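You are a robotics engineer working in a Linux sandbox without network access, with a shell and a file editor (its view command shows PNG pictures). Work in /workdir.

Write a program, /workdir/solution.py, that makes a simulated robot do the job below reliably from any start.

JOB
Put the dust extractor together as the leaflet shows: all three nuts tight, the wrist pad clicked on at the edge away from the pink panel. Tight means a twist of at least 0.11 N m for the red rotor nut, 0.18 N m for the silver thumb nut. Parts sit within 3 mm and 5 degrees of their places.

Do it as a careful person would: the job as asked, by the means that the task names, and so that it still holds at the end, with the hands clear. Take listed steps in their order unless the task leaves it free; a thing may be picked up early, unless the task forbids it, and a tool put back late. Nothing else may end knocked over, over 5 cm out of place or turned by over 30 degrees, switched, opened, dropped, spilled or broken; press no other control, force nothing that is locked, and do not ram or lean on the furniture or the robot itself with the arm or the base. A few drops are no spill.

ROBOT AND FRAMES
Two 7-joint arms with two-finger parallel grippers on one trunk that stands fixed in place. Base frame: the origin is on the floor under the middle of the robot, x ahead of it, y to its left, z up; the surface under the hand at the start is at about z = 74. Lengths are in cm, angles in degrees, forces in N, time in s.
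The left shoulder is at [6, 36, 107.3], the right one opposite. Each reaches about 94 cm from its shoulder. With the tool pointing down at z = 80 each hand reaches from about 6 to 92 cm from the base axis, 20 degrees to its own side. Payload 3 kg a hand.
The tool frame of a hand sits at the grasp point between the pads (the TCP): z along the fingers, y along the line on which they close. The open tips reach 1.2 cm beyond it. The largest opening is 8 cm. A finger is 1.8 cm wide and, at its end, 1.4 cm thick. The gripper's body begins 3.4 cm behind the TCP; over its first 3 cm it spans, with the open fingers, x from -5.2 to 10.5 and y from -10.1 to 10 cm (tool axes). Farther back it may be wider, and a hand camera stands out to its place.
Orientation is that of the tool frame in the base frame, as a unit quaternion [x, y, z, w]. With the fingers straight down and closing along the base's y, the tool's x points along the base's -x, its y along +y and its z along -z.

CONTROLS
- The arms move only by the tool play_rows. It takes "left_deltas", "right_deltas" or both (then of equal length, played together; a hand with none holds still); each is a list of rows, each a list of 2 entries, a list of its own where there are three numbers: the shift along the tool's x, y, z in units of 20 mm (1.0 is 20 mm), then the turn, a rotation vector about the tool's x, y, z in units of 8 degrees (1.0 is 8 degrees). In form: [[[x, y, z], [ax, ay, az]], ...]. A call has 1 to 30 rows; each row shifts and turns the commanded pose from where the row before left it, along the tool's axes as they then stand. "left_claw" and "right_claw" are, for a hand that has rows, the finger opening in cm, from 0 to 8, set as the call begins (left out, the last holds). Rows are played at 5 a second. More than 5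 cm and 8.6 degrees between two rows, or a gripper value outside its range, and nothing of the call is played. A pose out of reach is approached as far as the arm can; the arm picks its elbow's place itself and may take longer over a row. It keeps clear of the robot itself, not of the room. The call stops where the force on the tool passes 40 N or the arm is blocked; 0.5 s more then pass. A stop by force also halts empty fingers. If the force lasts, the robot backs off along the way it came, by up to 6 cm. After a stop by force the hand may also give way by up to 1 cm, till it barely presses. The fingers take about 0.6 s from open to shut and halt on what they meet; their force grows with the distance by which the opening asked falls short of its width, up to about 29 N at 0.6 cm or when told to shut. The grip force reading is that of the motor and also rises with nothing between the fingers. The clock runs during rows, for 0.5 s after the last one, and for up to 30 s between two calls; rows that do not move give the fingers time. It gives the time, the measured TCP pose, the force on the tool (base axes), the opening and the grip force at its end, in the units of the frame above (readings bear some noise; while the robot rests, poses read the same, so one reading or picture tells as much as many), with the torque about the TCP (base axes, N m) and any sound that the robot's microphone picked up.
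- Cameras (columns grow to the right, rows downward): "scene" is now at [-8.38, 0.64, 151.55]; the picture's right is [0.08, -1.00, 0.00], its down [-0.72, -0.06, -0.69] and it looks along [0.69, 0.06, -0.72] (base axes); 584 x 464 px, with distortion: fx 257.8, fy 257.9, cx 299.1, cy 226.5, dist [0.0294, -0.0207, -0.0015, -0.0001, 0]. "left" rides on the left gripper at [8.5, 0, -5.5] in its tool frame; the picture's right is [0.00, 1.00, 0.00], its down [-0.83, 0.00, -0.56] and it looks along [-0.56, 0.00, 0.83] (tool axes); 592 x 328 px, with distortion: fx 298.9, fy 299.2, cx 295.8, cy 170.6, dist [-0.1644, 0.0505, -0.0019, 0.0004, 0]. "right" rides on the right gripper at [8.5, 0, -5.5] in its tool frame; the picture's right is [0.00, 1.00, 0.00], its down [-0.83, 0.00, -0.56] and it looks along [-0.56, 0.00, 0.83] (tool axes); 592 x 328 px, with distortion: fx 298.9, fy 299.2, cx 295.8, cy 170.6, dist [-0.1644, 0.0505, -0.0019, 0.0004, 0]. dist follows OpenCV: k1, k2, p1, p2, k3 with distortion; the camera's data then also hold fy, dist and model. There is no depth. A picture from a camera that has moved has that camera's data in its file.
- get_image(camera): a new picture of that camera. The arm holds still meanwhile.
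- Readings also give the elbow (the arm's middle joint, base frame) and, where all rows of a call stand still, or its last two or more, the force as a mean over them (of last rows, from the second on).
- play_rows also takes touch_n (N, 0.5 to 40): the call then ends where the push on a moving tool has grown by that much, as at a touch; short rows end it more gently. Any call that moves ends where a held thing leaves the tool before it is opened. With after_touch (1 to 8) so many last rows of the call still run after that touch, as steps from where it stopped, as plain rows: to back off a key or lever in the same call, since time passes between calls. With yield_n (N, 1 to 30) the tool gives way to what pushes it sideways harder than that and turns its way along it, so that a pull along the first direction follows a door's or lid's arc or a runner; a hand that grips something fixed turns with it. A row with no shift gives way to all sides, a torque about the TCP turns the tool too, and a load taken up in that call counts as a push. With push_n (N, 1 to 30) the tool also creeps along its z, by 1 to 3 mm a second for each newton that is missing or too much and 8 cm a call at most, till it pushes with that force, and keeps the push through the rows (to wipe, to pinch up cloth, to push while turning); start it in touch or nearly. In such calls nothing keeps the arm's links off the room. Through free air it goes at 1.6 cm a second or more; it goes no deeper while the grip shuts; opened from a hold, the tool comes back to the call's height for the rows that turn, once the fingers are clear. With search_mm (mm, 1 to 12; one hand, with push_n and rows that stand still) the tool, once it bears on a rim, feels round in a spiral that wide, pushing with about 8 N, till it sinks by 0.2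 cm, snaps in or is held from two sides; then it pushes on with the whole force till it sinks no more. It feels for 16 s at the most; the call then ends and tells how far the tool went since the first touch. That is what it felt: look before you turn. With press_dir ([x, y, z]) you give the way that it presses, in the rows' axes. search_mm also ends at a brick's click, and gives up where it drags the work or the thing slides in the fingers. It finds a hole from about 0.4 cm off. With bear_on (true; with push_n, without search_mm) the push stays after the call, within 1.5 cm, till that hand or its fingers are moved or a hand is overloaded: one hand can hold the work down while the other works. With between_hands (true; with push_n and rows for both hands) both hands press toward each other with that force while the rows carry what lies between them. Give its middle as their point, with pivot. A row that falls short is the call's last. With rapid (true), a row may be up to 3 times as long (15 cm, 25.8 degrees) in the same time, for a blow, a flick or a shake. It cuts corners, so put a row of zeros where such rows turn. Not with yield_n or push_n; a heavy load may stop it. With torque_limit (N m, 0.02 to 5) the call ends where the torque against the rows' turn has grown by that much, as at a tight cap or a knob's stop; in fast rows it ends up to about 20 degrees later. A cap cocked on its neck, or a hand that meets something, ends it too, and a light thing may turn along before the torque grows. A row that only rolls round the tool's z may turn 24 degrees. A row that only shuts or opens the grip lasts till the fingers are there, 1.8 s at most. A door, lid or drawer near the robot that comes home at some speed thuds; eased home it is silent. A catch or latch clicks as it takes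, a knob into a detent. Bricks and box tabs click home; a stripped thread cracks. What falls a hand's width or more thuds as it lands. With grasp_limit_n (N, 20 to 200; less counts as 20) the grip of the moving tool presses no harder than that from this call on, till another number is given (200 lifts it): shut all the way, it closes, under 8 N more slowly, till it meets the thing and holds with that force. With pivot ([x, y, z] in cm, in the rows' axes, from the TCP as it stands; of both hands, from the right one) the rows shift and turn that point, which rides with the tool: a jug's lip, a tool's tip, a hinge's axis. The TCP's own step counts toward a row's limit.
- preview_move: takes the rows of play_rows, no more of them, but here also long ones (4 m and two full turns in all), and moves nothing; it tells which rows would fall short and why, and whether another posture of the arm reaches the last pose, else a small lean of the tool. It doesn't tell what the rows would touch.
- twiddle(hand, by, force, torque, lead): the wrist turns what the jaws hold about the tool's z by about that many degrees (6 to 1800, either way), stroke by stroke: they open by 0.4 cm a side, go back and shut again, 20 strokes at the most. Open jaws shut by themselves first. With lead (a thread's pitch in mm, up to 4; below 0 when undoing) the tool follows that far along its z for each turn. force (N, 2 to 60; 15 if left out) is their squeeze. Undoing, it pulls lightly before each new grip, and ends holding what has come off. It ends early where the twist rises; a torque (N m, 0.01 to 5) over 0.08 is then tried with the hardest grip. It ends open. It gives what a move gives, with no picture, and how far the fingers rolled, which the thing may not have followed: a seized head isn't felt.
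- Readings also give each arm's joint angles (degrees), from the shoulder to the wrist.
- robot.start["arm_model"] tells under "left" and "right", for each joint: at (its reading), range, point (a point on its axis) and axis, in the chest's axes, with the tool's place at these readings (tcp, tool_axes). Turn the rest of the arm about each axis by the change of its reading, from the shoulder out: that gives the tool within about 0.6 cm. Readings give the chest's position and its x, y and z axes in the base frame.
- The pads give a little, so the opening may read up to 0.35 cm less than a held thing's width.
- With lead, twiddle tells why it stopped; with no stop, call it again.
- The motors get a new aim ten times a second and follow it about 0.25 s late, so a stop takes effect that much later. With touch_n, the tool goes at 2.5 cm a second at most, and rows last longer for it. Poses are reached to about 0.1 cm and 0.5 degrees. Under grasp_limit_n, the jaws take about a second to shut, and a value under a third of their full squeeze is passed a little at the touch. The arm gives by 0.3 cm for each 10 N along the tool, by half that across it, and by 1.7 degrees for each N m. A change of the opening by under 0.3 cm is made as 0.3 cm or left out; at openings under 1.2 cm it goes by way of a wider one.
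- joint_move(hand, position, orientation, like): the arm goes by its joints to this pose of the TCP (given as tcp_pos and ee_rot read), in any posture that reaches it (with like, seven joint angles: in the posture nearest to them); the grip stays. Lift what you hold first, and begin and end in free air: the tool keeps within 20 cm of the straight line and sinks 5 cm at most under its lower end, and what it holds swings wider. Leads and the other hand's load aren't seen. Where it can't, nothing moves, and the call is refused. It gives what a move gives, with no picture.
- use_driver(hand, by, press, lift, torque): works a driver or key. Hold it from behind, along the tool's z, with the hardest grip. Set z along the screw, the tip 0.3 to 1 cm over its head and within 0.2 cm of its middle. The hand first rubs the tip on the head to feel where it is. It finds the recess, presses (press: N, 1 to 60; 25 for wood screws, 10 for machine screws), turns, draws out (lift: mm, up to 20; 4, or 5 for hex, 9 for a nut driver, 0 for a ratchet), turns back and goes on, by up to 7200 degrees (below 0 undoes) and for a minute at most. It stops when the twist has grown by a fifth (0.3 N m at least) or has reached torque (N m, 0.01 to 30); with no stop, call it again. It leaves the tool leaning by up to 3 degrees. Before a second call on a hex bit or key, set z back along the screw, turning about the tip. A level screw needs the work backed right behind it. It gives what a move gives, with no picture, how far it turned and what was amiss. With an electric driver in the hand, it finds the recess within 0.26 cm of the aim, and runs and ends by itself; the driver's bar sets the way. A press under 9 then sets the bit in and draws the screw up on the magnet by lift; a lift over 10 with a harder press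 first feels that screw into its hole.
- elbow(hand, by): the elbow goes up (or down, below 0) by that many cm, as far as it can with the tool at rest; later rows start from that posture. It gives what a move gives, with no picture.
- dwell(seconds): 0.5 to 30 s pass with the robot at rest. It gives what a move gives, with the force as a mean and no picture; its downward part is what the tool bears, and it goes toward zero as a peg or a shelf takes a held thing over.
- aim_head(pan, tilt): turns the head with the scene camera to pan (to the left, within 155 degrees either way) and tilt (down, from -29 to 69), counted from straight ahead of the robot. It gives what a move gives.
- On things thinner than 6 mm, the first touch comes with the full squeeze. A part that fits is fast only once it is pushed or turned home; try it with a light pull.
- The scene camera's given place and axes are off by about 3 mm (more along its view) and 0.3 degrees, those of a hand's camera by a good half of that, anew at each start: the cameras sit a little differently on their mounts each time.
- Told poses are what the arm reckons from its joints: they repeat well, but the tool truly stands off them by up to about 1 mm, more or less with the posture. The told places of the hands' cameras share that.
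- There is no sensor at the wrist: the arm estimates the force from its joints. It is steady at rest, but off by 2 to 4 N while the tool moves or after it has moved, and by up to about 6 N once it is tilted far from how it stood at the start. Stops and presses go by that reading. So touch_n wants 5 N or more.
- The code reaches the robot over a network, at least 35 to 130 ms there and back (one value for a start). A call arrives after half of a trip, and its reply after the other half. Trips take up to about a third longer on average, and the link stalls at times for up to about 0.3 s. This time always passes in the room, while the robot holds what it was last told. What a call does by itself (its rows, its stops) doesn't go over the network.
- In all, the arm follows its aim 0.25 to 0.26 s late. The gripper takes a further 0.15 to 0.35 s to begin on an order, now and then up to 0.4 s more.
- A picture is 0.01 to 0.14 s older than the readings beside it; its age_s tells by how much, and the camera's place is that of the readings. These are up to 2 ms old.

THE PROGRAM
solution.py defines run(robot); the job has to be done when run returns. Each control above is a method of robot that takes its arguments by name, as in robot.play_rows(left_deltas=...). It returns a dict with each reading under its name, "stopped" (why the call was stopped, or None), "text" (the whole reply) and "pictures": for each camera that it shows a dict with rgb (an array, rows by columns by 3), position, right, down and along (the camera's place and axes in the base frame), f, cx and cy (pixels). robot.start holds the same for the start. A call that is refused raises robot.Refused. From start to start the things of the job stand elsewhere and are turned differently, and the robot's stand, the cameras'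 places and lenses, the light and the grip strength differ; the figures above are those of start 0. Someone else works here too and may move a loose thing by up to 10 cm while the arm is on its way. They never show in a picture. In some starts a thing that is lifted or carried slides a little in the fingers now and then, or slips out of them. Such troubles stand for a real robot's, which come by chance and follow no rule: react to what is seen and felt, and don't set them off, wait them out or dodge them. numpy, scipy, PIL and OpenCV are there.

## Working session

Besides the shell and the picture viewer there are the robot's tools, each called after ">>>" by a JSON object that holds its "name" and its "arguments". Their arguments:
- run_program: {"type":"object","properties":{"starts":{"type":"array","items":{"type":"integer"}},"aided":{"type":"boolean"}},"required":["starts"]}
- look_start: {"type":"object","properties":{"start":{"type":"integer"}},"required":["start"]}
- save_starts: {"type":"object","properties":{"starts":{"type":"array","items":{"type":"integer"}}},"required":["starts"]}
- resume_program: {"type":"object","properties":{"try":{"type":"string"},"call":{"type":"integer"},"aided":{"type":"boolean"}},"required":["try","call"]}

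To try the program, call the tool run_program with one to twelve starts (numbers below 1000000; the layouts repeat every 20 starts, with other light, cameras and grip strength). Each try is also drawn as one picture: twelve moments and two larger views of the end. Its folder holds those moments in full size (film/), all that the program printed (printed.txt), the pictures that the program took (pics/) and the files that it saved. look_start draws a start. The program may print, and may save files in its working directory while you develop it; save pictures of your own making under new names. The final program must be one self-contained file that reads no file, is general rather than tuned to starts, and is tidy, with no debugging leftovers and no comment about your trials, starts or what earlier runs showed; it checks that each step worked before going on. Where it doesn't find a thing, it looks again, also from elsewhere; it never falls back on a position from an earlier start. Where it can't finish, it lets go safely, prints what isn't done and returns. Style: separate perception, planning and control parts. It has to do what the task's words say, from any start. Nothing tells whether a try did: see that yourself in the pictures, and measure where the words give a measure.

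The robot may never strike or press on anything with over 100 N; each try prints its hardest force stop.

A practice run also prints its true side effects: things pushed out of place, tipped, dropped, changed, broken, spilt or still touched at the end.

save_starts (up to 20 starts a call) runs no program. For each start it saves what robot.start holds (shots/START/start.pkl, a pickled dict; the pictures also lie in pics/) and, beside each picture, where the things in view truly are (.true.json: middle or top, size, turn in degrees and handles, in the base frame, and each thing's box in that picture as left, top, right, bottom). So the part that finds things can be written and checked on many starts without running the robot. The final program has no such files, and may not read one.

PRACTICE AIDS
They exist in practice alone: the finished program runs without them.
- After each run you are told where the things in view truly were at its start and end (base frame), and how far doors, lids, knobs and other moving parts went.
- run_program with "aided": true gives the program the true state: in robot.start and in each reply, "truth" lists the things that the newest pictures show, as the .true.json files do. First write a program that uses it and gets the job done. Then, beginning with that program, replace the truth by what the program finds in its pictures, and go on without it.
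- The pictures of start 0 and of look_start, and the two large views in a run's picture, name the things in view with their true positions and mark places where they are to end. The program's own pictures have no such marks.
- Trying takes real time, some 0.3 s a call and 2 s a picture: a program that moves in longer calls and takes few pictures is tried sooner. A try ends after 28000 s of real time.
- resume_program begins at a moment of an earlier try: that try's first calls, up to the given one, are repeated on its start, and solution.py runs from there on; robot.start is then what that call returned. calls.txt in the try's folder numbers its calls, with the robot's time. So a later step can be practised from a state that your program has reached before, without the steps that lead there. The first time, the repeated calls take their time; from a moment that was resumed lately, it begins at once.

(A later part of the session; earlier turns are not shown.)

```bash
cd /workdir; ./S 044; grep -v "^ *[0-9.]* *c[0-9]\|shot\|off aim" runs/044_start403/log.txt | sed -n '/complete frame/,/complete cartridge/p;/complete silver/,$p' | grep -v "slide_plan None\|twist 0.0\|track_level\|make_room" | cut -c1-200 | head -70
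```

```text
044_start400 find< [0.71, 0.75, 0.76] tw [0.4, 0.41, 0.28] ey 37.92 judge< [0.59, 0.61] track< [0.57, 0.6] surveys 1 locates 9 shots 65
044_start401 find< [0.64, 0.69, 0.74] tw [0.2, 0.38, 0.31] ey 41.01 judge< [0.54, 0.56] track< [0.54, 0.6] surveys 1 locates 10 shots 70
044_start402 find< [0.71, 0.73, 0.76] tw [0.22, 0.13, 0.22, 0.33, 0.32] ey 38.4 judge< [0.59, 0.59] track< [0.54, 0.64] surveys 1 locates 9 shots 65
044_start403 find< [0.37, 0.59, 0.63] tw [0.26, 0.25, 0.29] ey 41.63 judge< [0.53, 0.55] track< [0.37, 0.53] surveys 1 locates 15 shots 100
044_start404 find< [0.72, 0.74, 0.74] tw [0.28, 0.36, 0.23, 0.39] ey 37.5 judge< [0.56, 0.56] track< [0.58, 0.62] surveys 1 locates 9 shots 65
044_start405 find< [0.69, 0.71, 0.72] tw [0.47, 0.38, 0.27] ey 39.49 judge< [0.56, 0.59] track< [0.55, 0.63] surveys 1 locates 9 shots 65
044_start406 find< [0.74, 0.75, 0.76] tw [0.36, 0.14, 0.15, 0.45, 0.24, 0.3] ey 38.1 judge< [0.55, 0.56] track< [0.66, 0.67] surveys 1 locates 10 shots 69
044_start407 find< [0.65, 0.68, 0.69] tw [0.34, 0.42, 0.47] ey 37.42 judge< [0.59, 0.6] track< [0.6, 0.65] surveys 1 locates 10 shots 72
044_start408 find< [0.51, 0.67, 0.68] tw [0.28, 0.32, 0.31] ey 37.01 judge< [0.59, 0.59] track< [0.53, 0.67] surveys 1 locates 10 shots 70
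044_start409 find< [0.72, 0.76, 0.77] tw [0.36, 0.26, 0.27] ey 37.4 judge< [0.52, 0.57] track< [0.57, 0.63] surveys 1 locates 10 shots 70
 307.9 > complete frame call 182
 315.0    find frame 0.78(63.50 24.95 74.76 y89.9 t0.1) 0.36(63.50 34.34 74.75 y90.1 t0.3) 
 315.0   located (63.49 24.96 74.78 y89.9 t0.0) T[63.6 25.0 74.8 y-90 t0]
 315.0    best_grasp (63.49 24.96 74.78 y89.9 t0.0) T[63.6 25.0 74.8 y-90 t0] heading -0 lean 0 open 2.6 drawback 0 crowd 0 strain 11 
 319.0    best_grasp (63.50 25.00 74.80 y90.0 t0.0) T[63.6 25.0 74.8 y-90 t0] heading -0 lean 0 open 2.6 drawback 0 crowd 0 strain 11 
 331.9    track_held frame (62.58 -0.63 85.25 y3.2 t0.7) 0.37 d[ 0.78 -0.01 -0.45] T[62.6 -1.5 83.2 y-177 t1] 
 331.9 ## frame: it sits askew in the fingers
 331.9 > let_go call 196
 331.9    laying [63.5 25.  77. ] lean 0 part (63.50 25.00 74.80 y90.0 t0.0) crowd 0 strain 11 
 352.2    find frame 0.80(63.49 24.93 74.74 y90.0 t0.2) 0.40(63.49 34.32 74.77 y89.9 t0.3) 3.9s
 352.2   located (63.48 24.94 74.77 y90.0 t0.0) T[63.6 25.0 74.8 y-90 t0]
 352.2    best_grasp (63.48 24.94 74.77 y90.0 t0.0) T[63.6 25.0 74.8 y-90 t0] heading -0 lean 0 open 2.6 drawback 0 crowd 0 strain 11 
 360.4 ## frame: it has moved
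 360.4 > let_go call 211
 368.5    find frame 0.78(58.43 24.46 74.79 y90.5 t0.1) 0.39(58.35 33.82 74.82 y90.4 t0.1) 
 378.8    find frame 0.82(58.43 24.48 74.77 y90.4 t0.1) 2.6s
 378.8   located (58.43 24.48 74.78 y90.4 t0.0) T[58.5 24.5 74.8 y-90 t0]
 378.8    best_grasp (58.43 24.48 74.78 y90.4 t0.0) T[58.5 24.5 74.8 y-90 t0] heading 0 lean 0 open 2.6 drawback 0 crowd 0 strain 13 
 387.1    best_grasp (58.43 24.49 74.79 y90.4 t0.0) T[58.5 24.5 74.8 y-90 t0] heading 0 lean 0 open 2.6 drawback 0 crowd 0 strain 13 
 399.9    track_held frame (62.71 -1.53 84.55 y3.1 t0.3) 0.70 d[-0.03 -0.07  0.25] T[62.8 -1.6 84.5 y-177 t0] 
 406.4   inserted at (62.80 -1.40 78.62 y2.8 t0.2)
 411.5    judge frame sup 0.75 col 1.00 [-0.    0.    0.01] tilt 0.1
 411.5   seated True T[62.8 -1.4 78.6 y-177 t0] T[62.8 -1.4 74.0 y3 t0]
 411.5 > complete cartridge call 241
 518.2 > complete silver nut call 305
 518.2    slide_plan [-6.  0.  0.] 1.3s
 544.5    find silver nut 0.74(48.09 32.52 74.74 y0.0 t2.6) 1.3s
 544.5   located (48.03 32.48 74.80 y0.1 t0.0) T[48.1 32.5 74.8 y-90 t0]
 544.5    best_grasp (48.03 32.48 74.80 y0.1 t0.0) T[48.1 32.5 74.8 y-90 t0] heading -6 lean 0 open 4.0 drawback 0 crowd 0 strain 1 
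 549.3    best_grasp (48.01 32.51 74.80 y0.2 t0.0) T[48.1 32.5 74.8 y-90 t0] heading -6 lean 0 open 4.0 drawback 0 crowd 0 strain 1 
 561.0 ## silver nut: the left hand was stopped: stopped in row 4 (left hand): the held thing left the tool; the commanded pose is now the measured one
 561.0 > let_go call 330
 573.4    find silver nut 0.72(51.22 30.78 75.96 y105.2 t177.7) 6.2s
 587.7    find silver nut 0.63(51.23 30.76 75.99 y-149.5 t178.3) 6.9s
 587.7   located (51.24 30.75 75.99 y-110.9 t178.5) T[51.3 30.8 74.8 y31 t180]
 587.7    best_grasp (51.24 30.75 75.99 y-110.9 t178.5) T[51.3 30.8 74.8 y31 t180] heading -7 lean 1 open 4.0 drawback 190 crowd 21 strain 0 
 600.2    best_grasp (51.23 30.76 76.00 y-130.9 t178.2) T[51.3 30.8 74.8 y31 t180] heading -3 lean 0 open 4.0 drawback 190 crowd 9 strain 4 
 639.2 ## silver nut: it had toppled and is laid right first
 639.2 > let_go call 365
 639.2    laying [ 58.  -20.9  76.2] lean 0 part (57.99 -20.88 74.80 y127.0 t0.0) crowd 0 strain 6 
 657.7    find silver nut 0.74(58.01 -20.87 74.78 y0.0 t0.5) 1.4s
 657.7   located (58.01 -20.89 74.80 y0.1 t0.0) T[58.1 -20.9 74.8 y57 t0]
 657.7    best_grasp (58.01 -20.89 74.80 y0.1 t0.0) T[58.1 -20.9 74.8 y57 t0] heading 18 lean 0 open 4.0 drawback 0 crowd 0 strain 2 
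 662.6    best_grasp (58.01 -20.89 74.80 y0.1 t0.0) T[58.1 -20.9 74.8 y57 t0] heading 18 lean 0 open 4.0 drawback 0 crowd 0 strain 2 
 673.0 ## silver nut: the right hand was stopped: stopped in row 5 (right hand): the held thing left the tool; the commanded pose is now the measured one
 673.0 > let_go call 382
 685.8    find silver nut 0.71(57.97 -20.85 74.73 y-0.0 t0.7) 6.3s
 685.8   located (57.96 -20.87 74.80 y0.0 t0.0) T[58.0 -20.8 74.8 y64 t0]
 685.8    best_grasp (57.96 -20.87 74.80 y0.0 t0.0) T[58.0 -20.8 74.8 y64 t0] heading 18 lean 0 open 4.0 drawback 0 crowd 0 strain 2 
 697.9    best_grasp (57.94 -20.86 74.79 y-0.1 t0.0) T[58.0 -20.8 74.8 y64 t0] heading 18 lean 0 open 4.0 drawback 0 crowd 0 strain 2 
 710.6    track_held silver nut (64.44 -1.08 84.69 y12.6 t0.5) 0.69 d[0.13 0.01 0.15] T[64.6 -1.0 84.6 y76 t1] 
 715.9   inserted at (64.53 -1.15 82.38 y12.6 t0.1)
 810.9   twist 0.250
 816.4    judge silver nut sup 0.58 col 1.00 [-0.05 -0.08  0.14] tilt 0.4
 816.4   seated True T[64.6 -1.2 81.7 y40 t0] T[57.0 -1.5 74.0 y2 t0]
 816.4 > complete silver nut call 459
 825.0    find silver nut 0.59(52.78 36.09 74.58 y-0.3 t49.2) 3.7s
 837.7    find silver nut 0.65(52.75 36.09 74.66 y0.2 t50.3) 6.3s
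 837.7   located (52.75 36.09 74.66 y0.2 t50.5) T[52.8 36.6 73.3 y-32 t50]
 837.7    best_grasp (52.75 36.09 74.66 y0.2 t50.5) T[52.8 36.6 73.3 y-32 t50] heading -90 lean 0 open 4.0 drawback 238 crowd 0 strain 91 2.4s
 853.1    best_grasp (52.75 36.10 74.67 y0.0 t49.7) T[52.8 36.6 73.3 y-32 t50] heading -90 lean 1 open 4.0 drawback 237 crowd 0 strain 91 2.6s
 863.8 ## silver nut: it leans and is laid flat first
 863.8 > let_go call 479
 863.8    laying [53.6 31.9 77.2] lean 50 part (52.74 32.10 75.77 y79.6 t0.3) crowd 43 strain 6 
 866.7 ## While clearing the hand: the left hand was stopped: stopped in row 4 (left hand): the held thing left the tool; the commanded pose is now the measured one
 879.6    find silver nut 0.78(53.17 38.12 73.90 y-64.6 t2.7) 6.0s
 879.6   located (53.09 38.11 73.99 y-64.6 t0.0) T[53.2 38.1 74.0 y-58 t0]
 879.6    best_grasp (53.09 38.11 73.99 y-64.6 t0.0) T[53.2 38.1 74.0 y-58 t0] heading 90 lean 0 open 4.0 drawback 0 crowd 0 strain 87 3.7s
 896.2    best_grasp (53.11 38.10 73.99 y-64.6 t0.0) T[53.2 38.1 74.0 y-58 t0] heading 90 lean 0 open 4.0 drawback 0 crowd 0 strain 87 3.1s
 913.6    track_held silver nut (49.27 -1.72 84.91 y164.5 t1.1) 0.58 d[ 0.06 -0.04 -0.04] T[49.4 -1.8 84.9 y-167 t0] 
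```

>>> {"name": "run_program", "arguments": {"starts": [410,411,412,413,414,415,416,417,418,419], "aided": true}}

```text
start 410: the program ran to its end; ended at 829 s after 475 calls; force stops 1, the hardest at 40 N; side effects: none; picture: runs/045_start410/film.png
truly, at the start (base frame, cm): extractor housing middle [68.2, -4.3, 78.6], turned 65.0 degrees; extractor rotor middle [56.8, 18.7, 75.7], turned -13.0 degrees; filter frame middle [78.3, 20.3, 76.2], turned -94.0 degrees; filter cartridge middle [61.4, -24.3, 76.0], turned -27.0 degrees; filter cartridge middle [61.6, -35.6, 76.0], turned -90.0 degrees; extractor grille middle [78.6, -35.0, 75.6], turned -90.0 degrees; red rotor nut middle [53.2, 31.9, 74.5], turned 146.0 degrees; silver thumb nut middle [63.3, 28.7, 75.4], turned -94.0 degrees; silver thumb nut middle [68.5, 26.1, 75.4], turned -138.0 degrees; wrist pad middle [61.6, -43.8, 75.9], turned 0.0 degrees; rotor board middle [70.3, 20.8, 74.4], turned -94.0 degrees; door lever middle [28.8, 57.2, 102.1], turned to -0.0 degrees (shut 0.0, open 40.0); filter board middle [70.6, -35.0, 74.4], turned -90.0 degrees
truly, at the end (base frame, cm): extractor housing middle [68.2, -4.3, 78.6], turned 63.0 degrees; filter frame middle [68.3, -4.3, 80.0], turned -117.0 degrees; filter cartridge middle [66.8, -7.2, 80.1], turned -117.0 degrees; filter cartridge middle [69.8, -1.3, 80.1], turned -117.0 degrees; extractor grille middle [68.3, -4.2, 82.2], turned 63.0 degrees; silver thumb nut middle [71.7, 2.5, 82.3], turned -149.0 degrees; silver thumb nut middle [64.7, -11.0, 82.3], turned 157.0 degrees; wrist pad middle [63.6, -1.9, 82.9], turned 63.0 degrees; door lever middle [28.8, 57.2, 102.1], turned to -0.0 degrees (shut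 0.0, open 40.0); filter board middle [70.6, -35.0, 74.4], turned -90.0 degrees; rotor board middle [70.3, 20.8, 74.4], turned -94.0 degrees; black powder jar middle [79.6, -59.0, 76.1], turned -90.0 degrees
truly, parts that move: door lever turns from 0 (shut) to 40 (open) degrees: -0 at the start, -0 to -0 on the way, -0 at the end
red nut: the left hand was stopped: stopped in row 10 (left hand): the held thing left the tool; the commanded pose is now the measured one
grille: the right hand was stopped: stopped in row 5 (right hand): the held thing left the tool; the commanded pose is now the measured one
The extractor is assembled.

start 411: the program ran to its end; ended at 869 s after 483 calls; force stops 0; side effects: none; picture: runs/045_start411/film.png
truly, at the start (base frame, cm): extractor housing middle [73.6, -5.8, 78.6], turned -92.0 degrees; extractor rotor middle [59.3, 13.4, 75.7], turned -139.0 degrees; filter frame middle [78.7, 19.3, 76.2], turned -92.0 degrees; filter cartridge middle [61.9, -23.7, 76.0], turned -31.0 degrees; filter cartridge middle [60.8, -35.8, 76.0], turned -88.0 degrees; extractor grille middle [80.7, -38.2, 75.6], turned -70.0 degrees; red rotor nut middle [55.9, 25.2, 75.3], turned 17.0 degrees; silver thumb nut middle [63.4, 27.2, 75.4], turned -92.0 degrees; silver thumb nut middle [68.0, 31.2, 75.1], turned -121.0 degrees; wrist pad middle [63.5, -45.1, 75.9], turned -134.0 degrees; rotor board middle [70.7, 19.5, 74.4], turned -92.0 degrees; filter board middle [69.8, -34.8, 74.4], turned -88.0 degrees; door lever middle [28.9, 57.2, 102.1], turned to -0.0 degrees (shut 0.0, open 40.0)
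truly, at the end (base frame, cm): extractor housing middle [66.7, -4.0, 78.6], turned -92.0 degrees; filter frame middle [66.7, -4.0, 80.0], turned -92.0 degrees; filter cartridge middle [66.9, -0.8, 80.1], turned -92.0 degrees; filter cartridge middle [66.6, -7.3, 80.1], turned -92.0 degrees; extractor grille middle [66.7, -4.0, 82.2], turned -92.0 degrees; silver thumb nut middle [66.4, -11.6, 82.3], turned -161.0 degrees; silver thumb nut middle [67.0, 3.6, 82.3], turned -89.0 degrees; wrist pad middle [71.9, -4.2, 82.9], turned -92.0 degrees; filter board middle [69.8, -34.8, 74.4], turned -88.0 degrees; door lever middle [28.9, 57.2, 102.1], turned to -0.0 degrees (shut 0.0, open 40.0); rotor board middle [70.7, 19.5, 74.4], turned -92.0 degrees; black powder jar middle [79.6, -59.0, 76.1], turned -90.0 degrees
truly, parts that move: door lever turns from 0 (shut) to 40 (open) degrees: -0 at the start, -0 to -0 on the way, -0 at the end
silver nut: it leans and is laid flat first
silver nut: it has moved
The extractor is assembled.

start 412: the program ran to its end; ended at 889 s after 505 calls; force stops 0; side effects: none; picture: runs/045_start412/film.png
truly, at the start (base frame, cm): extractor housing middle [65.6, -1.7, 78.6], turned 8.0 degrees; extractor rotor middle [47.9, 23.2, 75.7], turned 11.0 degrees; filter frame middle [68.6, 25.0, 76.2], turned -90.0 degrees; filter cartridge middle [50.8, -19.9, 76.0], turned 133.0 degrees; filter cartridge middle [51.5, -29.7, 76.0], turned -93.0 degrees; extractor grille middle [68.6, -26.4, 75.6], turned 102.0 degrees; red rotor nut middle [47.6, 32.5, 75.3], turned -90.0 degrees; silver thumb nut middle [53.1, 32.5, 75.4], turned -90.0 degrees; silver thumb nut middle [58.7, 33.8, 75.4],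 turned -93.0 degrees; wrist pad middle [51.0, -37.9, 75.9], turned -3.0 degrees; rotor board middle [60.6, 25.0, 74.4], turned -90.0 degrees; filter board middle [60.5, -29.6, 74.4], turned -93.0 degrees; dust extractor leaflet middle [92.8, 9.2, 87.3], turned -89.0 degrees
truly, at the end (base frame, cm): extractor housing middle [62.9, -1.4, 78.6], turned 1.0 degrees; filter frame middle [63.0, -1.4, 80.0], turned -179.0 degrees; filter cartridge middle [59.7, -1.6, 80.1], turned -179.0 degrees; filter cartridge middle [66.3, -1.4, 80.1], turned 1.0 degrees; extractor grille middle [62.9, -1.5, 82.2], turned 1.0 degrees; silver thumb nut middle [55.3, -1.5, 82.3], turned -167.0 degrees; silver thumb nut middle [70.5, -1.3, 82.3], turned -164.0 degrees; wrist pad middle [62.8, 3.7, 82.9], turned 1.0 degrees; filter board middle [60.5, -29.6, 74.4], turned -93.0 degrees; rotor board middle [60.6, 25.0, 74.4], turned -90.0 degrees; black powder jar middle [69.6, -54.0, 76.1], turned -90.0 degrees; yellow powder jar middle [76.1, -54.0, 76.1], turned -90.0 degrees; purple powder jar middle [69.6, -60.5, 76.1], turned -90.0 degrees; beige powder jar middle [76.1, -60.5, 76.1], turned -90.0 degrees; door lever middle [18.9, 62.2, 102.1], turned to -0.0 degrees (shut 0.0, open 40.0); green lacquer bottle middle [82.6, -54.0, 77.4], turned -90.0 degrees
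truly, parts that move: door lever turns from 0 (shut) to 40 (open) degrees: -0 at the start, -0 to -0 on the way, -0 at the end
rotor: the left hand was stopped: stopped in row 6 (left hand): the held thing left the tool; the commanded pose is now the measured one
frame: the left hand was stopped: stopped in row 6 (left hand): the held thing left the tool; the commanded pose is now the measured one
grille: the right hand was stopped: stopped in row 5 (right hand): the held thing left the tool; the commanded pose is now the measured one
The extractor is assembled.

start 413: the program ran to its end; ended at 893 s after 498 calls; force stops 0; side effects: none; picture: runs/045_start413/film.png
truly, at the start (base frame, cm): extractor housing middle [56.9, -1.6, 78.6], turned -100.0 degrees; extractor rotor middle [41.6, 23.2, 75.7], turned 176.0 degrees; filter frame middle [61.3, 27.7, 76.2], turned 92.0 degrees; filter cartridge middle [40.6, -18.7, 76.0], turned 12.0 degrees; filter cartridge middle [41.6, -30.6, 76.0], turned -90.0 degrees; extractor grille middle [60.8, -34.2, 75.6], turned 121.0 degrees; red rotor nut middle [34.2, 34.3, 75.3], turned -134.0 degrees; silver thumb nut middle [43.1, 32.5, 75.4], turned -90.0 degrees; silver thumb nut middle [48.6, 32.5, 75.4], turned -90.0 degrees; wrist pad middle [41.6, -38.8, 75.9], turned 0.0 degrees; rotor board middle [50.6, 25.0, 74.4], turned -90.0 degrees; dust extractor leaflet middle [83.2, 4.1, 87.3], turned -92.0 degrees; filter board middle [50.6, -30.0, 74.4], turned -90.0 degrees; purple towel middle [85.1, -33.6, 76.1], its own corners [[92.0, -31.5, 74.3], [87.4, -23.2, 74.3], [76.8, -23.9, 76.6], [75.4, -48.5, 75.3]], 32% lying open
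truly, at the end (base frame, cm): extractor housing middle [54.9, -2.1, 78.6], turned -103.0 degrees; filter frame middle [54.8, -2.2, 80.0], turned 77.0 degrees; filter cartridge middle [55.6, 1.0, 80.1], turned -103.0 degrees; filter cartridge middle [54.0, -5.3, 80.1], turned -103.0 degrees; extractor grille middle [54.8, -2.2, 82.2], turned -103.0 degrees; silver thumb nut middle [53.2, -9.5, 82.3], turned -144.0 degrees; silver thumb nut middle [56.6, 5.3, 82.3], turned -146.0 degrees; wrist pad middle [59.9, -3.4, 82.9], turned 77.0 degrees; filter board middle [50.6, -30.0, 74.4], turned -90.0 degrees; rotor board middle [50.6, 25.0, 74.4], turned -90.0 degrees; black powder jar middle [59.6, -54.0, 76.1], turned -90.0 degrees; yellow powder jar middle [66.1, -54.0, 76.1], turned -90.0 degrees; purple powder jar middle [59.6, -60.5, 76.1], turned -90.0 degrees; green lacquer bottle middle [72.6, -54.0, 77.4], turned -90.0 degrees; beige powder jar middle [66.1, -60.5, 76.1], turned -90.0 degrees; orange lacquer bottle middle [72.6, -60.5, 77.4], turned -90.0 degrees
cartridge: it sits askew in the fingers
The extractor is assembled.

start 414: the program ran to its end; ended at 779 s after 440 calls; force stops 0; side effects: none; picture: runs/045_start414/film.png
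truly, at the start (base frame, cm): extractor housing middle [69.0, -7.0, 78.6], turned 169.0 degrees; extractor rotor middle [50.6, 14.2, 75.7], turned 145.0 degrees; filter frame middle [75.4, 14.1, 76.2], turned 86.0 degrees; filter cartridge middle [55.3, -24.9, 76.0], turned 127.0 degrees; filter cartridge middle [56.6, -35.6, 76.0], turned -90.0 degrees; extractor grille middle [73.6, -35.0, 75.6], turned -90.0 degrees; red rotor nut middle [49.6, 24.9, 75.3], turned -165.0 degrees; silver thumb nut middle [58.0, 25.6, 75.4], turned -95.0 degrees; silver thumb nut middle [67.1, 27.4, 75.4], turned 143.0 degrees; wrist pad middle [56.6, -43.8, 75.9], turned 0.0 degrees; filter board middle [65.6, -35.0, 74.4], turned -90.0 degrees; rotor board middle [64.8, 17.4, 74.4], turned -95.0 degrees; door lever middle [23.8, 57.2, 102.1], turned to -0.0 degrees (shut 0.0, open 40.0)
truly, at the end (base frame, cm): extractor housing middle [63.2, -4.2, 78.6], turned 163.0 degrees; filter frame middle [63.2, -4.2, 80.0], turned -17.0 degrees; filter cartridge middle [66.4, -5.2, 80.1], turned 164.0 degrees; filter cartridge middle [60.0, -3.3, 80.1], turned -17.0 degrees; extractor grille middle [63.3, -4.2, 82.2], turned 163.0 degrees; silver thumb nut middle [55.9, -2.1, 82.3], turned -153.0 degrees; silver thumb nut middle [70.5, -6.4, 82.3], turned 82.0 degrees; wrist pad middle [61.8, -9.1, 82.9], turned -17.0 degrees; filter board middle [65.6, -35.0, 74.4], turned -90.0 degrees; rotor board middle [64.8, 17.4, 74.4], turned -95.0 degrees; door lever middle [23.8, 57.2, 102.1], turned to -0.0 degrees (shut 0.0, open 40.0); black powder jar middle [74.6, -59.0, 76.1], turned -90.0 degrees; yellow powder jar middle [81.1, -59.0, 76.1], turned -90.0 degrees; purple powder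 jar middle [74.6, -65.5, 76.1], turned -90.0 degrees
truly, parts that move: door lever turns from 0 (shut) to 40 (open) degrees: -0 at the start, -0 to -0 on the way, -0 at the end
The extractor is assembled.

start 415: the program ran to its end; ended at 929 s after 508 calls; force stops 0; side effects: none; picture: runs/045_start415/film.png
truly, at the start (base frame, cm): extractor housing middle [67.7, -3.5, 78.6], turned -67.0 degrees; extractor rotor middle [46.2, 14.7, 75.7], turned -103.0 degrees; filter frame middle [68.6, 25.0, 76.2], turned -90.0 degrees; filter cartridge middle [51.6, -21.8, 76.0], turned -90.0 degrees; filter cartridge middle [51.6, -30.6, 76.0], turned -90.0 degrees; extractor grille middle [68.9, -24.8, 75.6], turned -5.0 degrees; red rotor nut middle [50.0, 25.6, 75.3], turned 34.0 degrees; silver thumb nut middle [53.1, 32.5, 75.4], turned -90.0 degrees; silver thumb nut middle [58.6, 32.5, 75.4], turned -90.0 degrees; wrist pad middle [51.6, -38.8, 75.9], turned 0.0 degrees; rotor board middle [60.6, 25.0, 74.4], turned -90.0 degrees; filter board middle [60.6, -30.0, 74.4], turned -90.0 degrees; dust extractor leaflet middle [91.7, 10.0, 87.3], turned -98.0 degrees
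truly, at the end (base frame, cm): extractor housing middle [64.5, -4.9, 78.6], turned -68.0 degrees; filter frame middle [64.5, -4.9, 80.0], turned -68.0 degrees; filter cartridge middle [63.3, -1.9, 80.1], turned -68.0 degrees; filter cartridge middle [65.8, -8.0, 80.1], turned -68.0 degrees; extractor grille middle [64.6, -4.9, 82.2], turned -68.0 degrees; silver thumb nut middle [61.7, 2.1, 82.3], turned -66.0 degrees; silver thumb nut middle [67.3, -12.0, 82.3], turned -142.0 degrees; wrist pad middle [69.4, -3.0, 82.9], turned 112.0 degrees; filter board middle [60.6, -30.0, 74.4], turned -90.0 degrees; rotor board middle [60.6, 25.0, 74.4], turned -90.0 degrees; black powder jar middle [69.6, -54.0, 76.1], turned -90.0 degrees; yellow powder jar middle [76.1, -54.0, 76.1], turned -90.0 degrees; purple powder jar middle [69.6, -60.5, 76.1], turned -90.0 degrees; beige powder jar middle [76.1, -60.5, 76.1], turned -90.0 degrees; door lever middle [18.9, 62.2, 102.1], turned to -0.0 degrees (shut 0.0, open 40.0); green lacquer bottle middle [82.6, -54.0, 77.4], turned -90.0 degrees
truly, parts that move: door lever turns from 0 (shut) to 40 (open) degrees: -0 at the start, -0 to -0 on the way, -0 at the end
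silver nut: the left hand was stopped: stopped in row 5 (left hand): the held thing left the tool; the commanded pose is now the measured one
silver nut: the left hand was stopped: stopped in row 12 (left hand): the held thing left the tool; the commanded pose is now the measured one
silver nut: the hand needs more room for it
The extractor is assembled.

start 416: the program ran to its end; ended at 825 s after 472 calls; force stops 0; side effects: none; picture: runs/045_start416/film.png
truly, at the start (base frame, cm): extractor housing middle [60.5, 1.0, 78.6], turned 15.0 degrees; extractor rotor middle [45.3, 22.6, 75.7], turned -39.0 degrees; filter frame middle [64.0, 30.5, 76.2], turned -88.0 degrees; filter cartridge middle [45.3, -16.1, 76.0], turned 100.0 degrees; filter cartridge middle [46.7, -25.8, 76.0], turned -90.0 degrees; extractor grille middle [63.7, -25.2, 75.6], turned -90.0 degrees; red rotor nut middle [38.5, 40.7, 75.0], turned 66.0 degrees; silver thumb nut middle [48.2, 37.4, 75.4], turned -88.0 degrees; silver thumb nut middle [53.7, 37.6, 75.4], turned -88.0 degrees; wrist pad middle [46.7, -34.0, 75.9], turned 0.0 degrees; filter board middle [55.7, -25.2, 74.4], turned -90.0 degrees; dust extractor leaflet middle [87.3, 6.8, 87.3], turned -89.0 degrees; rotor board middle [56.0, 30.2, 74.4], turned -88.0 degrees; purple towel middle [90.1, -28.6, 76.1], its own corners [[97.0, -26.6, 74.3], [92.4, -18.3, 74.3], [81.8, -18.9, 76.6], [80.4, -43.6, 75.3]], 32% lying open; door lever middle [13.9, 67.2, 102.1], turned to -0.0 degrees (shut 0.0, open 40.0); black powder jar middle [64.6, -49.0, 76.1], turned -90.0 degrees
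truly, at the end (base frame, cm): extractor housing middle [57.9, 1.6, 78.6], turned 8.0 degrees; filter frame middle [57.9, 1.6, 80.0], turned -172.0 degrees; filter cartridge middle [54.6, 1.1, 80.1], turned -171.0 degrees; filter cartridge middle [61.1, 2.0, 80.1], turned 8.0 degrees; extractor grille middle [57.9, 1.6, 82.2], turned 8.0 degrees; silver thumb nut middle [50.3, 0.5, 82.3], turned -159.0 degrees; silver thumb nut middle [65.4, 2.6, 82.3], turned -149.0 degrees; wrist pad middle [57.2, 6.8, 82.9], turned 8.0 degrees; rotor board middle [56.0, 30.2, 74.4], turned -88.0 degrees; filter board middle [55.7, -25.2, 74.4], turned -90.0 degrees; black powder jar middle [64.6, -49.0, 76.1], turned -90.0 degrees; yellow powder jar middle [71.1, -49.0, 76.1], turned -90.0 degrees; purple powder jar middle [64.6, -55.5, 76.1], turned -90.0 degrees; beige powder jar middle [71.1, -55.5, 76.1], turned -90.0 degrees; green lacquer bottle middle [77.6, -49.0, 77.4], turned -90.0 degrees; orange lacquer bottle middle [77.6, -55.5, 77.4], turned -90.0 degrees
truly, parts that move: door lever turns from 0 (shut) to 40 (open) degrees: -0 at the start, -0 to -0 on the way, -0 at the end
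red nut: it leans and is laid flat first
The extractor is assembled.

start 417: the program ran to its end; ended at 852 s after 471 calls; force stops 0; side effects: none; picture: runs/045_start417/film.png
truly, at the start (base frame, cm): extractor housing middle [61.6, -6.2, 78.6], turned 30.0 degrees; extractor rotor middle [54.8, 14.1, 75.7], turned 139.0 degrees; filter frame middle [73.6, 20.0, 76.2], turned -90.0 degrees; filter cartridge middle [55.8, -25.3, 76.0], turned -88.0 degrees; filter cartridge middle [56.1, -34.1, 76.0], turned -88.0 degrees; extractor grille middle [76.7, -37.2, 75.6], turned -69.0 degrees; red rotor nut middle [50.9, 30.7, 75.3], turned 8.0 degrees; silver thumb nut middle [58.1, 27.5, 75.4], turned -90.0 degrees; silver thumb nut middle [63.6, 27.5, 75.4], turned -90.0 degrees; wrist pad middle [56.4, -42.3, 75.9], turned 2.0 degrees; rotor board middle [65.6, 20.0, 74.4], turned -90.0 degrees; filter board middle [65.1, -33.2, 74.4], turned -88.0 degrees; door lever middle [23.8, 57.2, 102.1], turned to -0.0 degrees (shut 0.0, open 40.0)
truly, at the end (base frame, cm): extractor housing middle [61.3, -4.5, 78.6], turned 17.0 degrees; filter frame middle [61.3, -4.5, 80.0], turned -163.0 degrees; filter cartridge middle [58.2, -5.5, 80.1], turned 16.0 degrees; filter cartridge middle [64.5, -3.5, 80.1], turned 16.0 degrees; extractor grille middle [61.4, -4.5, 82.2], turned 17.0 degrees; silver thumb nut middle [68.6, -2.3, 82.3], turned -155.0 degrees; silver thumb nut middle [54.0, -6.7, 82.3], turned -168.0 degrees; wrist pad middle [59.9, 0.5, 82.9], turned 17.0 degrees; filter board middle [65.1, -33.2, 74.4], turned -88.0 degrees; rotor board middle [65.6, 20.0, 74.4], turned -90.0 degrees; door lever middle [23.8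, 57.2, 102.1], turned to -0.0 degrees (shut 0.0, open 40.0); black powder jar middle [74.6, -59.0, 76.1], turned -90.0 degrees; yellow powder jar middle [81.1, -59.0, 76.1], turned -90.0 degrees; purple powder jar middle [74.6, -65.5, 76.1], turned -90.0 degrees
truly, parts that move: door lever turns from 0 (shut) to 40 (open) degrees: -0 at the start, -0 to -0 on the way, -0 at the end
wrist pad: the right hand was stopped: stopped in row 5 (right hand): the held thing left the tool; the commanded pose is now the measured one
wrist pad: the right hand was stopped: stopped in row 5 (right hand): the held thing left the tool; the commanded pose is now the measured one
The extractor is assembled.

start 418: the program ran to its end; ended at 835 s after 449 calls; force stops 0; side effects: none; picture: runs/045_start418/film.png
truly, at the start (base frame, cm): extractor housing middle [60.9, -4.8, 78.6], turned 160.0 degrees; extractor rotor middle [45.4, 19.8, 75.7], turned -129.0 degrees; filter frame middle [68.8, 16.8, 76.2], turned 102.0 degrees; filter cartridge middle [51.6, -21.8, 76.0], turned -90.0 degrees; filter cartridge middle [51.6, -30.6, 76.0], turned -90.0 degrees; extractor grille middle [69.2, -32.3, 75.6], turned -104.0 degrees; red rotor nut middle [46.8, 36.5, 75.1], turned 108.0 degrees; silver thumb nut middle [53.1, 32.5, 75.4], turned -90.0 degrees; silver thumb nut middle [63.3, 33.1, 75.4], turned -28.0 degrees; wrist pad middle [51.6, -38.8, 75.9], turned 0.0 degrees; rotor board middle [60.6, 25.0, 74.4], turned -90.0 degrees; filter board middle [60.6, -30.0, 74.4], turned -90.0 degrees
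truly, at the end (base frame, cm): extractor housing middle [60.6, -4.7, 78.6], turned 157.0 degrees; filter frame middle [60.6, -4.7, 80.0], turned -23.0 degrees; filter cartridge middle [63.8, -5.9, 80.1], turned -23.0 degrees; filter cartridge middle [57.7, -3.3, 80.1], turned -23.0 degrees; extractor grille middle [60.6, -4.6, 82.2], turned 157.0 degrees; silver thumb nut middle [67.6, -7.7, 82.3], turned -152.0 degrees; silver thumb nut middle [53.7, -1.7, 82.3], turned -98.0 degrees; wrist pad middle [58.6, -9.4, 82.9], turned -23.0 degrees; filter board middle [60.6, -30.0, 74.4], turned -90.0 degrees; rotor board middle [60.6, 25.0, 74.4], turned -90.0 degrees; black powder jar middle [69.6, -54.0, 76.1], turned -90.0 degrees; yellow powder jar middle [76.1, -54.0, 76.1], turned -90.0 degrees; purple powder jar middle [69.6, -60.5, 76.1], turned -90.0 degrees; beige powder jar middle [76.1, -60.5, 76.1], turned -90.0 degrees; door lever middle [18.8, 62.2, 102.1], turned to -0.0 degrees (shut 0.0, open 40.0); green lacquer bottle middle [82.6, -54.0, 77.4], turned -90.0 degrees
truly, parts that move: door lever turns from 0 (shut) to 40 (open) degrees: -0 at the start, -0 to -0 on the way, -0 at the end
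red nut: it leans and is laid flat first
The extractor is assembled.

start 419: the program ran to its end; ended at 833 s after 478 calls; force stops 0; side effects: none; picture: runs/045_start419/film.png
truly, at the start (base frame, cm): extractor housing middle [65.7, -7.0, 78.6], turned -163.0 degrees; extractor rotor middle [53.1, 13.2, 75.6], turned -65.0 degrees; filter frame middle [74.4, 26.2, 76.2], turned -87.0 degrees; filter cartridge middle [56.6, -21.8, 76.0], turned -90.0 degrees; filter cartridge middle [56.6, -30.6, 76.0], turned -90.0 degrees; extractor grille middle [73.6, -30.0, 75.6], turned -90.0 degrees; red rotor nut middle [50.3, 25.6, 75.3], turned -116.0 degrees; silver thumb nut middle [58.5, 32.9, 75.4], turned -87.0 degrees; silver thumb nut middle [64.0, 33.1, 75.4], turned -87.0 degrees; wrist pad middle [56.6, -38.8, 75.9], turned 0.0 degrees; rotor board middle [66.4, 25.8, 74.4], turned -87.0 degrees; filter board middle [65.6, -30.0, 74.4], turned -90.0 degrees
truly, at the end (base frame, cm): extractor housing middle [65.9, -1.3, 78.6], turned -164.0 degrees; filter frame middle [66.0, -1.2, 80.0], turned -164.0 degrees; filter cartridge middle [69.1, -0.4, 80.1], turned 16.0 degrees; filter cartridge middle [62.8, -2.2, 80.1], turned 16.0 degrees; extractor grille middle [65.9, -1.3, 82.2], turned -164.0 degrees; silver thumb nut middle [73.2, 0.8, 82.3], turned -135.0 degrees; silver thumb nut middle [58.6, -3.4, 82.3], turned -155.0 degrees; wrist pad middle [67.4, -6.3, 82.9], turned 16.0 degrees; filter board middle [65.6, -30.0, 74.4], turned -90.0 degrees; rotor board middle [66.4, 25.8, 74.4], turned -87.0 degrees; black powder jar middle [74.6, -54.0, 76.1], turned -90.0 degrees; door lever middle [23.8, 62.2, 102.1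], turned to -0.0 degrees (shut 0.0, open 40.0); purple powder jar middle [74.6, -60.5, 76.1], turned -90.0 degrees; yellow powder jar middle [81.1, -54.0, 76.1], turned -90.0 degrees; beige powder jar middle [81.1, -60.5, 76.1], turned -90.0 degrees
truly, parts that move: door lever turns from 0 (shut) to 40 (open) degrees: -0 at the start, -0 to -0 on the way, -0 at the end
cartridge: the right hand was stopped: stopped in row 3 (right hand): the held thing left the tool; the commanded pose is now the measured one
silver nut: the left hand was stopped: stopped in row 4 (left hand): the held thing left the tool; the commanded pose is now the measured one
The extractor is assembled.
```

```bash
cd /workdir; ./S 045; cat runs/04[45]_*/log.txt | grep -o "heard[^']*" | sort | uniq -c; grep -n "40 N\|passed\|force stop" runs/045_start410/log.txt | cut -c1-300; grep -n "stopped in" runs/045_start410/log.txt | grep -v "as much as was asked" | cut -c1-330
```

```text
045_start410 find< [0.76, 0.76, 0.76] tw [0.31, 0.38, 0.39] ey 37.4 judge< [0.53, 0.61] track< [0.65, 0.66] surveys 1 locates 11 shots 80
045_start411 find< [0.41, 0.65, 0.66] tw [0.53, 0.32, 0.25] ey 39.31 judge< [0.52, 0.56] track< [0.47, 0.57] surveys 1 locates 11 shots 79
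045_start412 find< [0.62, 0.69, 0.73] tw [0.53, 0.5, 0.59] ey 37.5 judge< [0.53, 0.54] track< [0.55, 0.62] surveys 1 locates 12 shots 86
045_start413 find< [0.74, 0.77, 0.77] tw [0.29, 0.54, 0.35] ey 37.49 judge< [0.59, 0.59] track< [0.54, 0.63] surveys 1 locates 10 shots 70
045_start414 find< [0.71, 0.75, 0.76] tw [0.28, 0.3, 0.31] ey 36.71 judge< [0.55, 0.57] track< [0.58, 0.61] surveys 1 locates 9 shots 65
045_start415 find< [0.7, 0.72, 0.73] tw [0.27, 0.28, 0.28] ey 38.88 judge< [0.54, 0.56] track< [0.51, 0.58] surveys 1 locates 12 shots 81
045_start416 find< [0.67, 0.73, 0.75] tw [0.45, 0.41, 0.32] ey 37.4 judge< [0.59, 0.6] track< [0.54, 0.64] surveys 1 locates 10 shots 72
045_start417 find< [0.68, 0.74, 0.75] tw [0.44, 0.41, 0.41] ey 38.5 judge< [0.57, 0.58] track< [0.53, 0.62] surveys 1 locates 11 shots 73
045_start418 find< [0.62, 0.64, 0.66] tw [0.2, 0.4, 0.26] ey 42.2 judge< [0.54, 0.55] track< [0.59, 0.64] surveys 1 locates 10 shots 70
045_start419 find< [0.71, 0.71, 0.73] tw [0.3, 0.33, 0.42] ey 37.32 judge< [0.51, 0.55] track< [0.62, 0.64] surveys 1 locates 11 shots 77
     20 heard: snap
      7 heard: thud
311: 395.8       c230 r 1 {'claw': 0} p [61.77, -35.51, 77.45] h0.2 F [-1.4, 0.0, 0.1] Mz -0.02 w 0.5 38.6 j7 5.7 ey -37.69 ['stopped in row 1 (right hand): the force on the tool passed its limit at 40 N (the readings are from after the stop)']
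116: 145.8       c72 l 17  p [62.02, 10.78, 86.15] h-51.4 F [-0.9, 1.9, -0.4] Mz -0.09 w 0.0 30.1 j7 -29.0 ey 25.99 ['heard: thud', 'stopped in row 10 (left hand): the held thing left the tool']
117: 145.8 ## red nut: the left hand was stopped: stopped in row 10 (left hand): the held thing left the tool; the commanded pose is now the measured one
311: 395.8       c230 r 1 {'claw': 0} p [61.77, -35.51, 77.45] h0.2 F [-1.4, 0.0, 0.1] Mz -0.02 w 0.5 38.6 j7 5.7 ey -37.69 ['stopped in row 1 (right hand): the force on the tool passed its limit at 40 N (the readings are from after the stop)']
383: 469.4       c275 r 20  p [76.06, -27.55, 86.45] h37.3 F [-1.7, -0.8, -1.2] Mz 0.08 w 0.0 30.2 j7 -26.0 ey -34.82 ['stopped in row 5 (right hand): the held thing left the tool']
384: 469.4 ## grille: the right hand was stopped: stopped in row 5 (right hand): the held thing left the tool; the commanded pose is now the measured one
```

```bash
cd /workdir && sed -n 296,322p runs/045_start410/log.txt | cut -c1-230; grep -h "claw': 0} " runs/04[45]*/log.txt | grep "stopped" | cut -c1-200; grep -l "limit at 40" runs/0[0-9][0-9]_*/log.txt
```

```text
 375.5    slide_plan None 1.4s
 380.2       c220 l 13  p [52.01, 36.0, 100.06] h-0.2 F [-0.6, -0.7, 0.0] Mz -0.18 w 5.96 0.1 j7 2.1 ey 37.4 
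 382.2       c221 r 7 {'claw': 7.0} p [59.71, -33.64, 89.96] h-42.5 F [-1.5, -0.9, -0.4] Mz -0.13 w 7.0 0.0 j7 46.6 ey -36.1 
 382.2    shot 40 locate cartridge
 385.3       c223 r 12 {'claw': 7.0} p [59.76, -37.65, 89.97] h43.3 F [-1.4, -0.4, -0.5] Mz 0.05 w 7.0 0.1 j7 -41.2 ey -38.31 
 385.3    shot 41 locate cartridge
 385.3    find cartridge 0.85(61.74 -35.52 74.77 y90.3 t0.3) 
 385.3   located (61.73 -35.51 74.79 y90.3 t0.0) T[61.6 -35.6 74.8 y-90 t0]
 385.3    best_grasp (61.73 -35.51 74.79 y90.3 t0.0) T[61.6 -35.6 74.8 y-90 t0] heading 0 lean 0 open 2.0 drawback 0 crowd 0 strain 0 
 387.6       c225 r 7 {'claw': 2.0} p [61.73, -35.49, 89.98] h0.6 F [-2.0, -0.5, -0.6] Mz -0.01 w 2.02 0.1 j7 2.5 ey -37.2 
 389.1       c226 r 4  p [61.75, -35.43, 82.88] h0.2 F [-0.5, -1.1, -0.5] Mz 0.07 w 2.02 0.0 j7 5.0 ey -37.49 
 389.1    shot 42 inspect cartridge
 389.1    best_grasp (61.73 -35.49 74.79 y90.2 t0.0) T[61.6 -35.6 74.8 y-90 t0] heading 0 lean 0 open 2.0 drawback 0 crowd 0 strain 0 
 390.2       c228 r 2 {'claw': 2.0} p [61.73, -35.53, 82.97] h0.2 F [-1.3, -1.0, -2.0] Mz 0.01 w 2.02 0.0 j7 4.6 ey -37.61 
 394.8       c229 r 20 {'touch_n': 6.0} p [61.75, -35.5, 77.43] h0.2 F [-1.4, -0.6, 0.3] Mz -0.02 w 2.02 0.0 j7 5.7 ey -37.69 
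 395.8       c230 r 1 {'claw': 0} p [61.77, -35.51, 77.45] h0.2 F [-1.4, 0.0, 0.1] Mz -0.02 w 0.5 38.6 j7 5.7 ey -37.69 ['stopped in row 1 (right hand): the force on the tool passed its limit at 40 N (the readings are from after t
 397.3       c231 r 5  p [61.78, -35.51, 78.98] h0.2 F [-1.7, -1.8, -1.1] Mz 0.03 w 0.5 39.2 j7 5.4 ey -37.7 
 398.9       c232 r 5  p [61.74, -35.54, 87.52] h0.2 F [-1.6, -0.8, -0.9] Mz -0.04 w 0.5 39.0 j7 3.5 ey -37.31 
 402.7       c233 r 16  p [69.87, -1.32, 87.51] h-26.5 F [-1.8, -0.9, -0.5] Mz -0.01 w 0.5 39.4 j7 58.1 ey -24.1 
 402.7    shot 43 aim cartridge
 402.7    track_held cartridge (69.81 -1.21 84.89 y63.6 t0.3) 0.82 d[ 0.04  0.05 -0.04] T[69.7 -1.3 84.8 y-117 t0] 
 402.7    track_level frame (68.45 -4.18 78.61 y63.4 t0.1) 0.74 moved 0.13 T[68.3 -4.3 78.6 y-117 t0] 
 404.0       c235 r 3  p [69.99, -1.33, 84.81] h-27.0 F [-0.8, -0.8, -0.8] Mz -0.1 w 0.5 39.0 j7 58.5 ey -23.69 
 407.9       c236 r 18 {'touch_n': 6.0} p [70.0, -1.3, 81.55] h-27.0 F [-1.8, -1.3, 0.1] Mz -0.03 w 0.5 38.2 j7 58.7 ey -23.3 ['stopped in row 16 (right hand): the force on the tool changed by as much as was asked']
 407.9   inserted at (69.95 -1.20 78.93 y63.1 t0.4)
 409.0       c237 r 1 {'claw': 2.0} p [70.01, -1.3, 81.55] h-27.0 F [-1.4, -0.4, -0.5] Mz -0.03 w 2.02 0.1 j7 58.4 ey -23.31 
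 410.8       c238 r 6  p [69.96, -1.31, 90.02] h-27.1 F [-0.5, -1.2, -1.1] Mz 0.07 w 2.02 0.1 j7 58.1 ey -24.19 
 395.8       c230 r 1 {'claw': 0} p [61.77, -35.51, 77.45] h0.2 F [-1.4, 0.0, 0.1] Mz -0.02 w 0.5 38.6 j7 5.7 ey -37.69 ['stopped in row 1 (right hand): the force on the tool passed its limit at 40 N 
runs/020_start3/log.txt
runs/024_start3/log.txt
runs/024_start8/log.txt
runs/029_start118/log.txt
runs/030_start126/log.txt
runs/034_start100/log.txt
runs/039_start203/log.txt
runs/045_start410/log.txt
```

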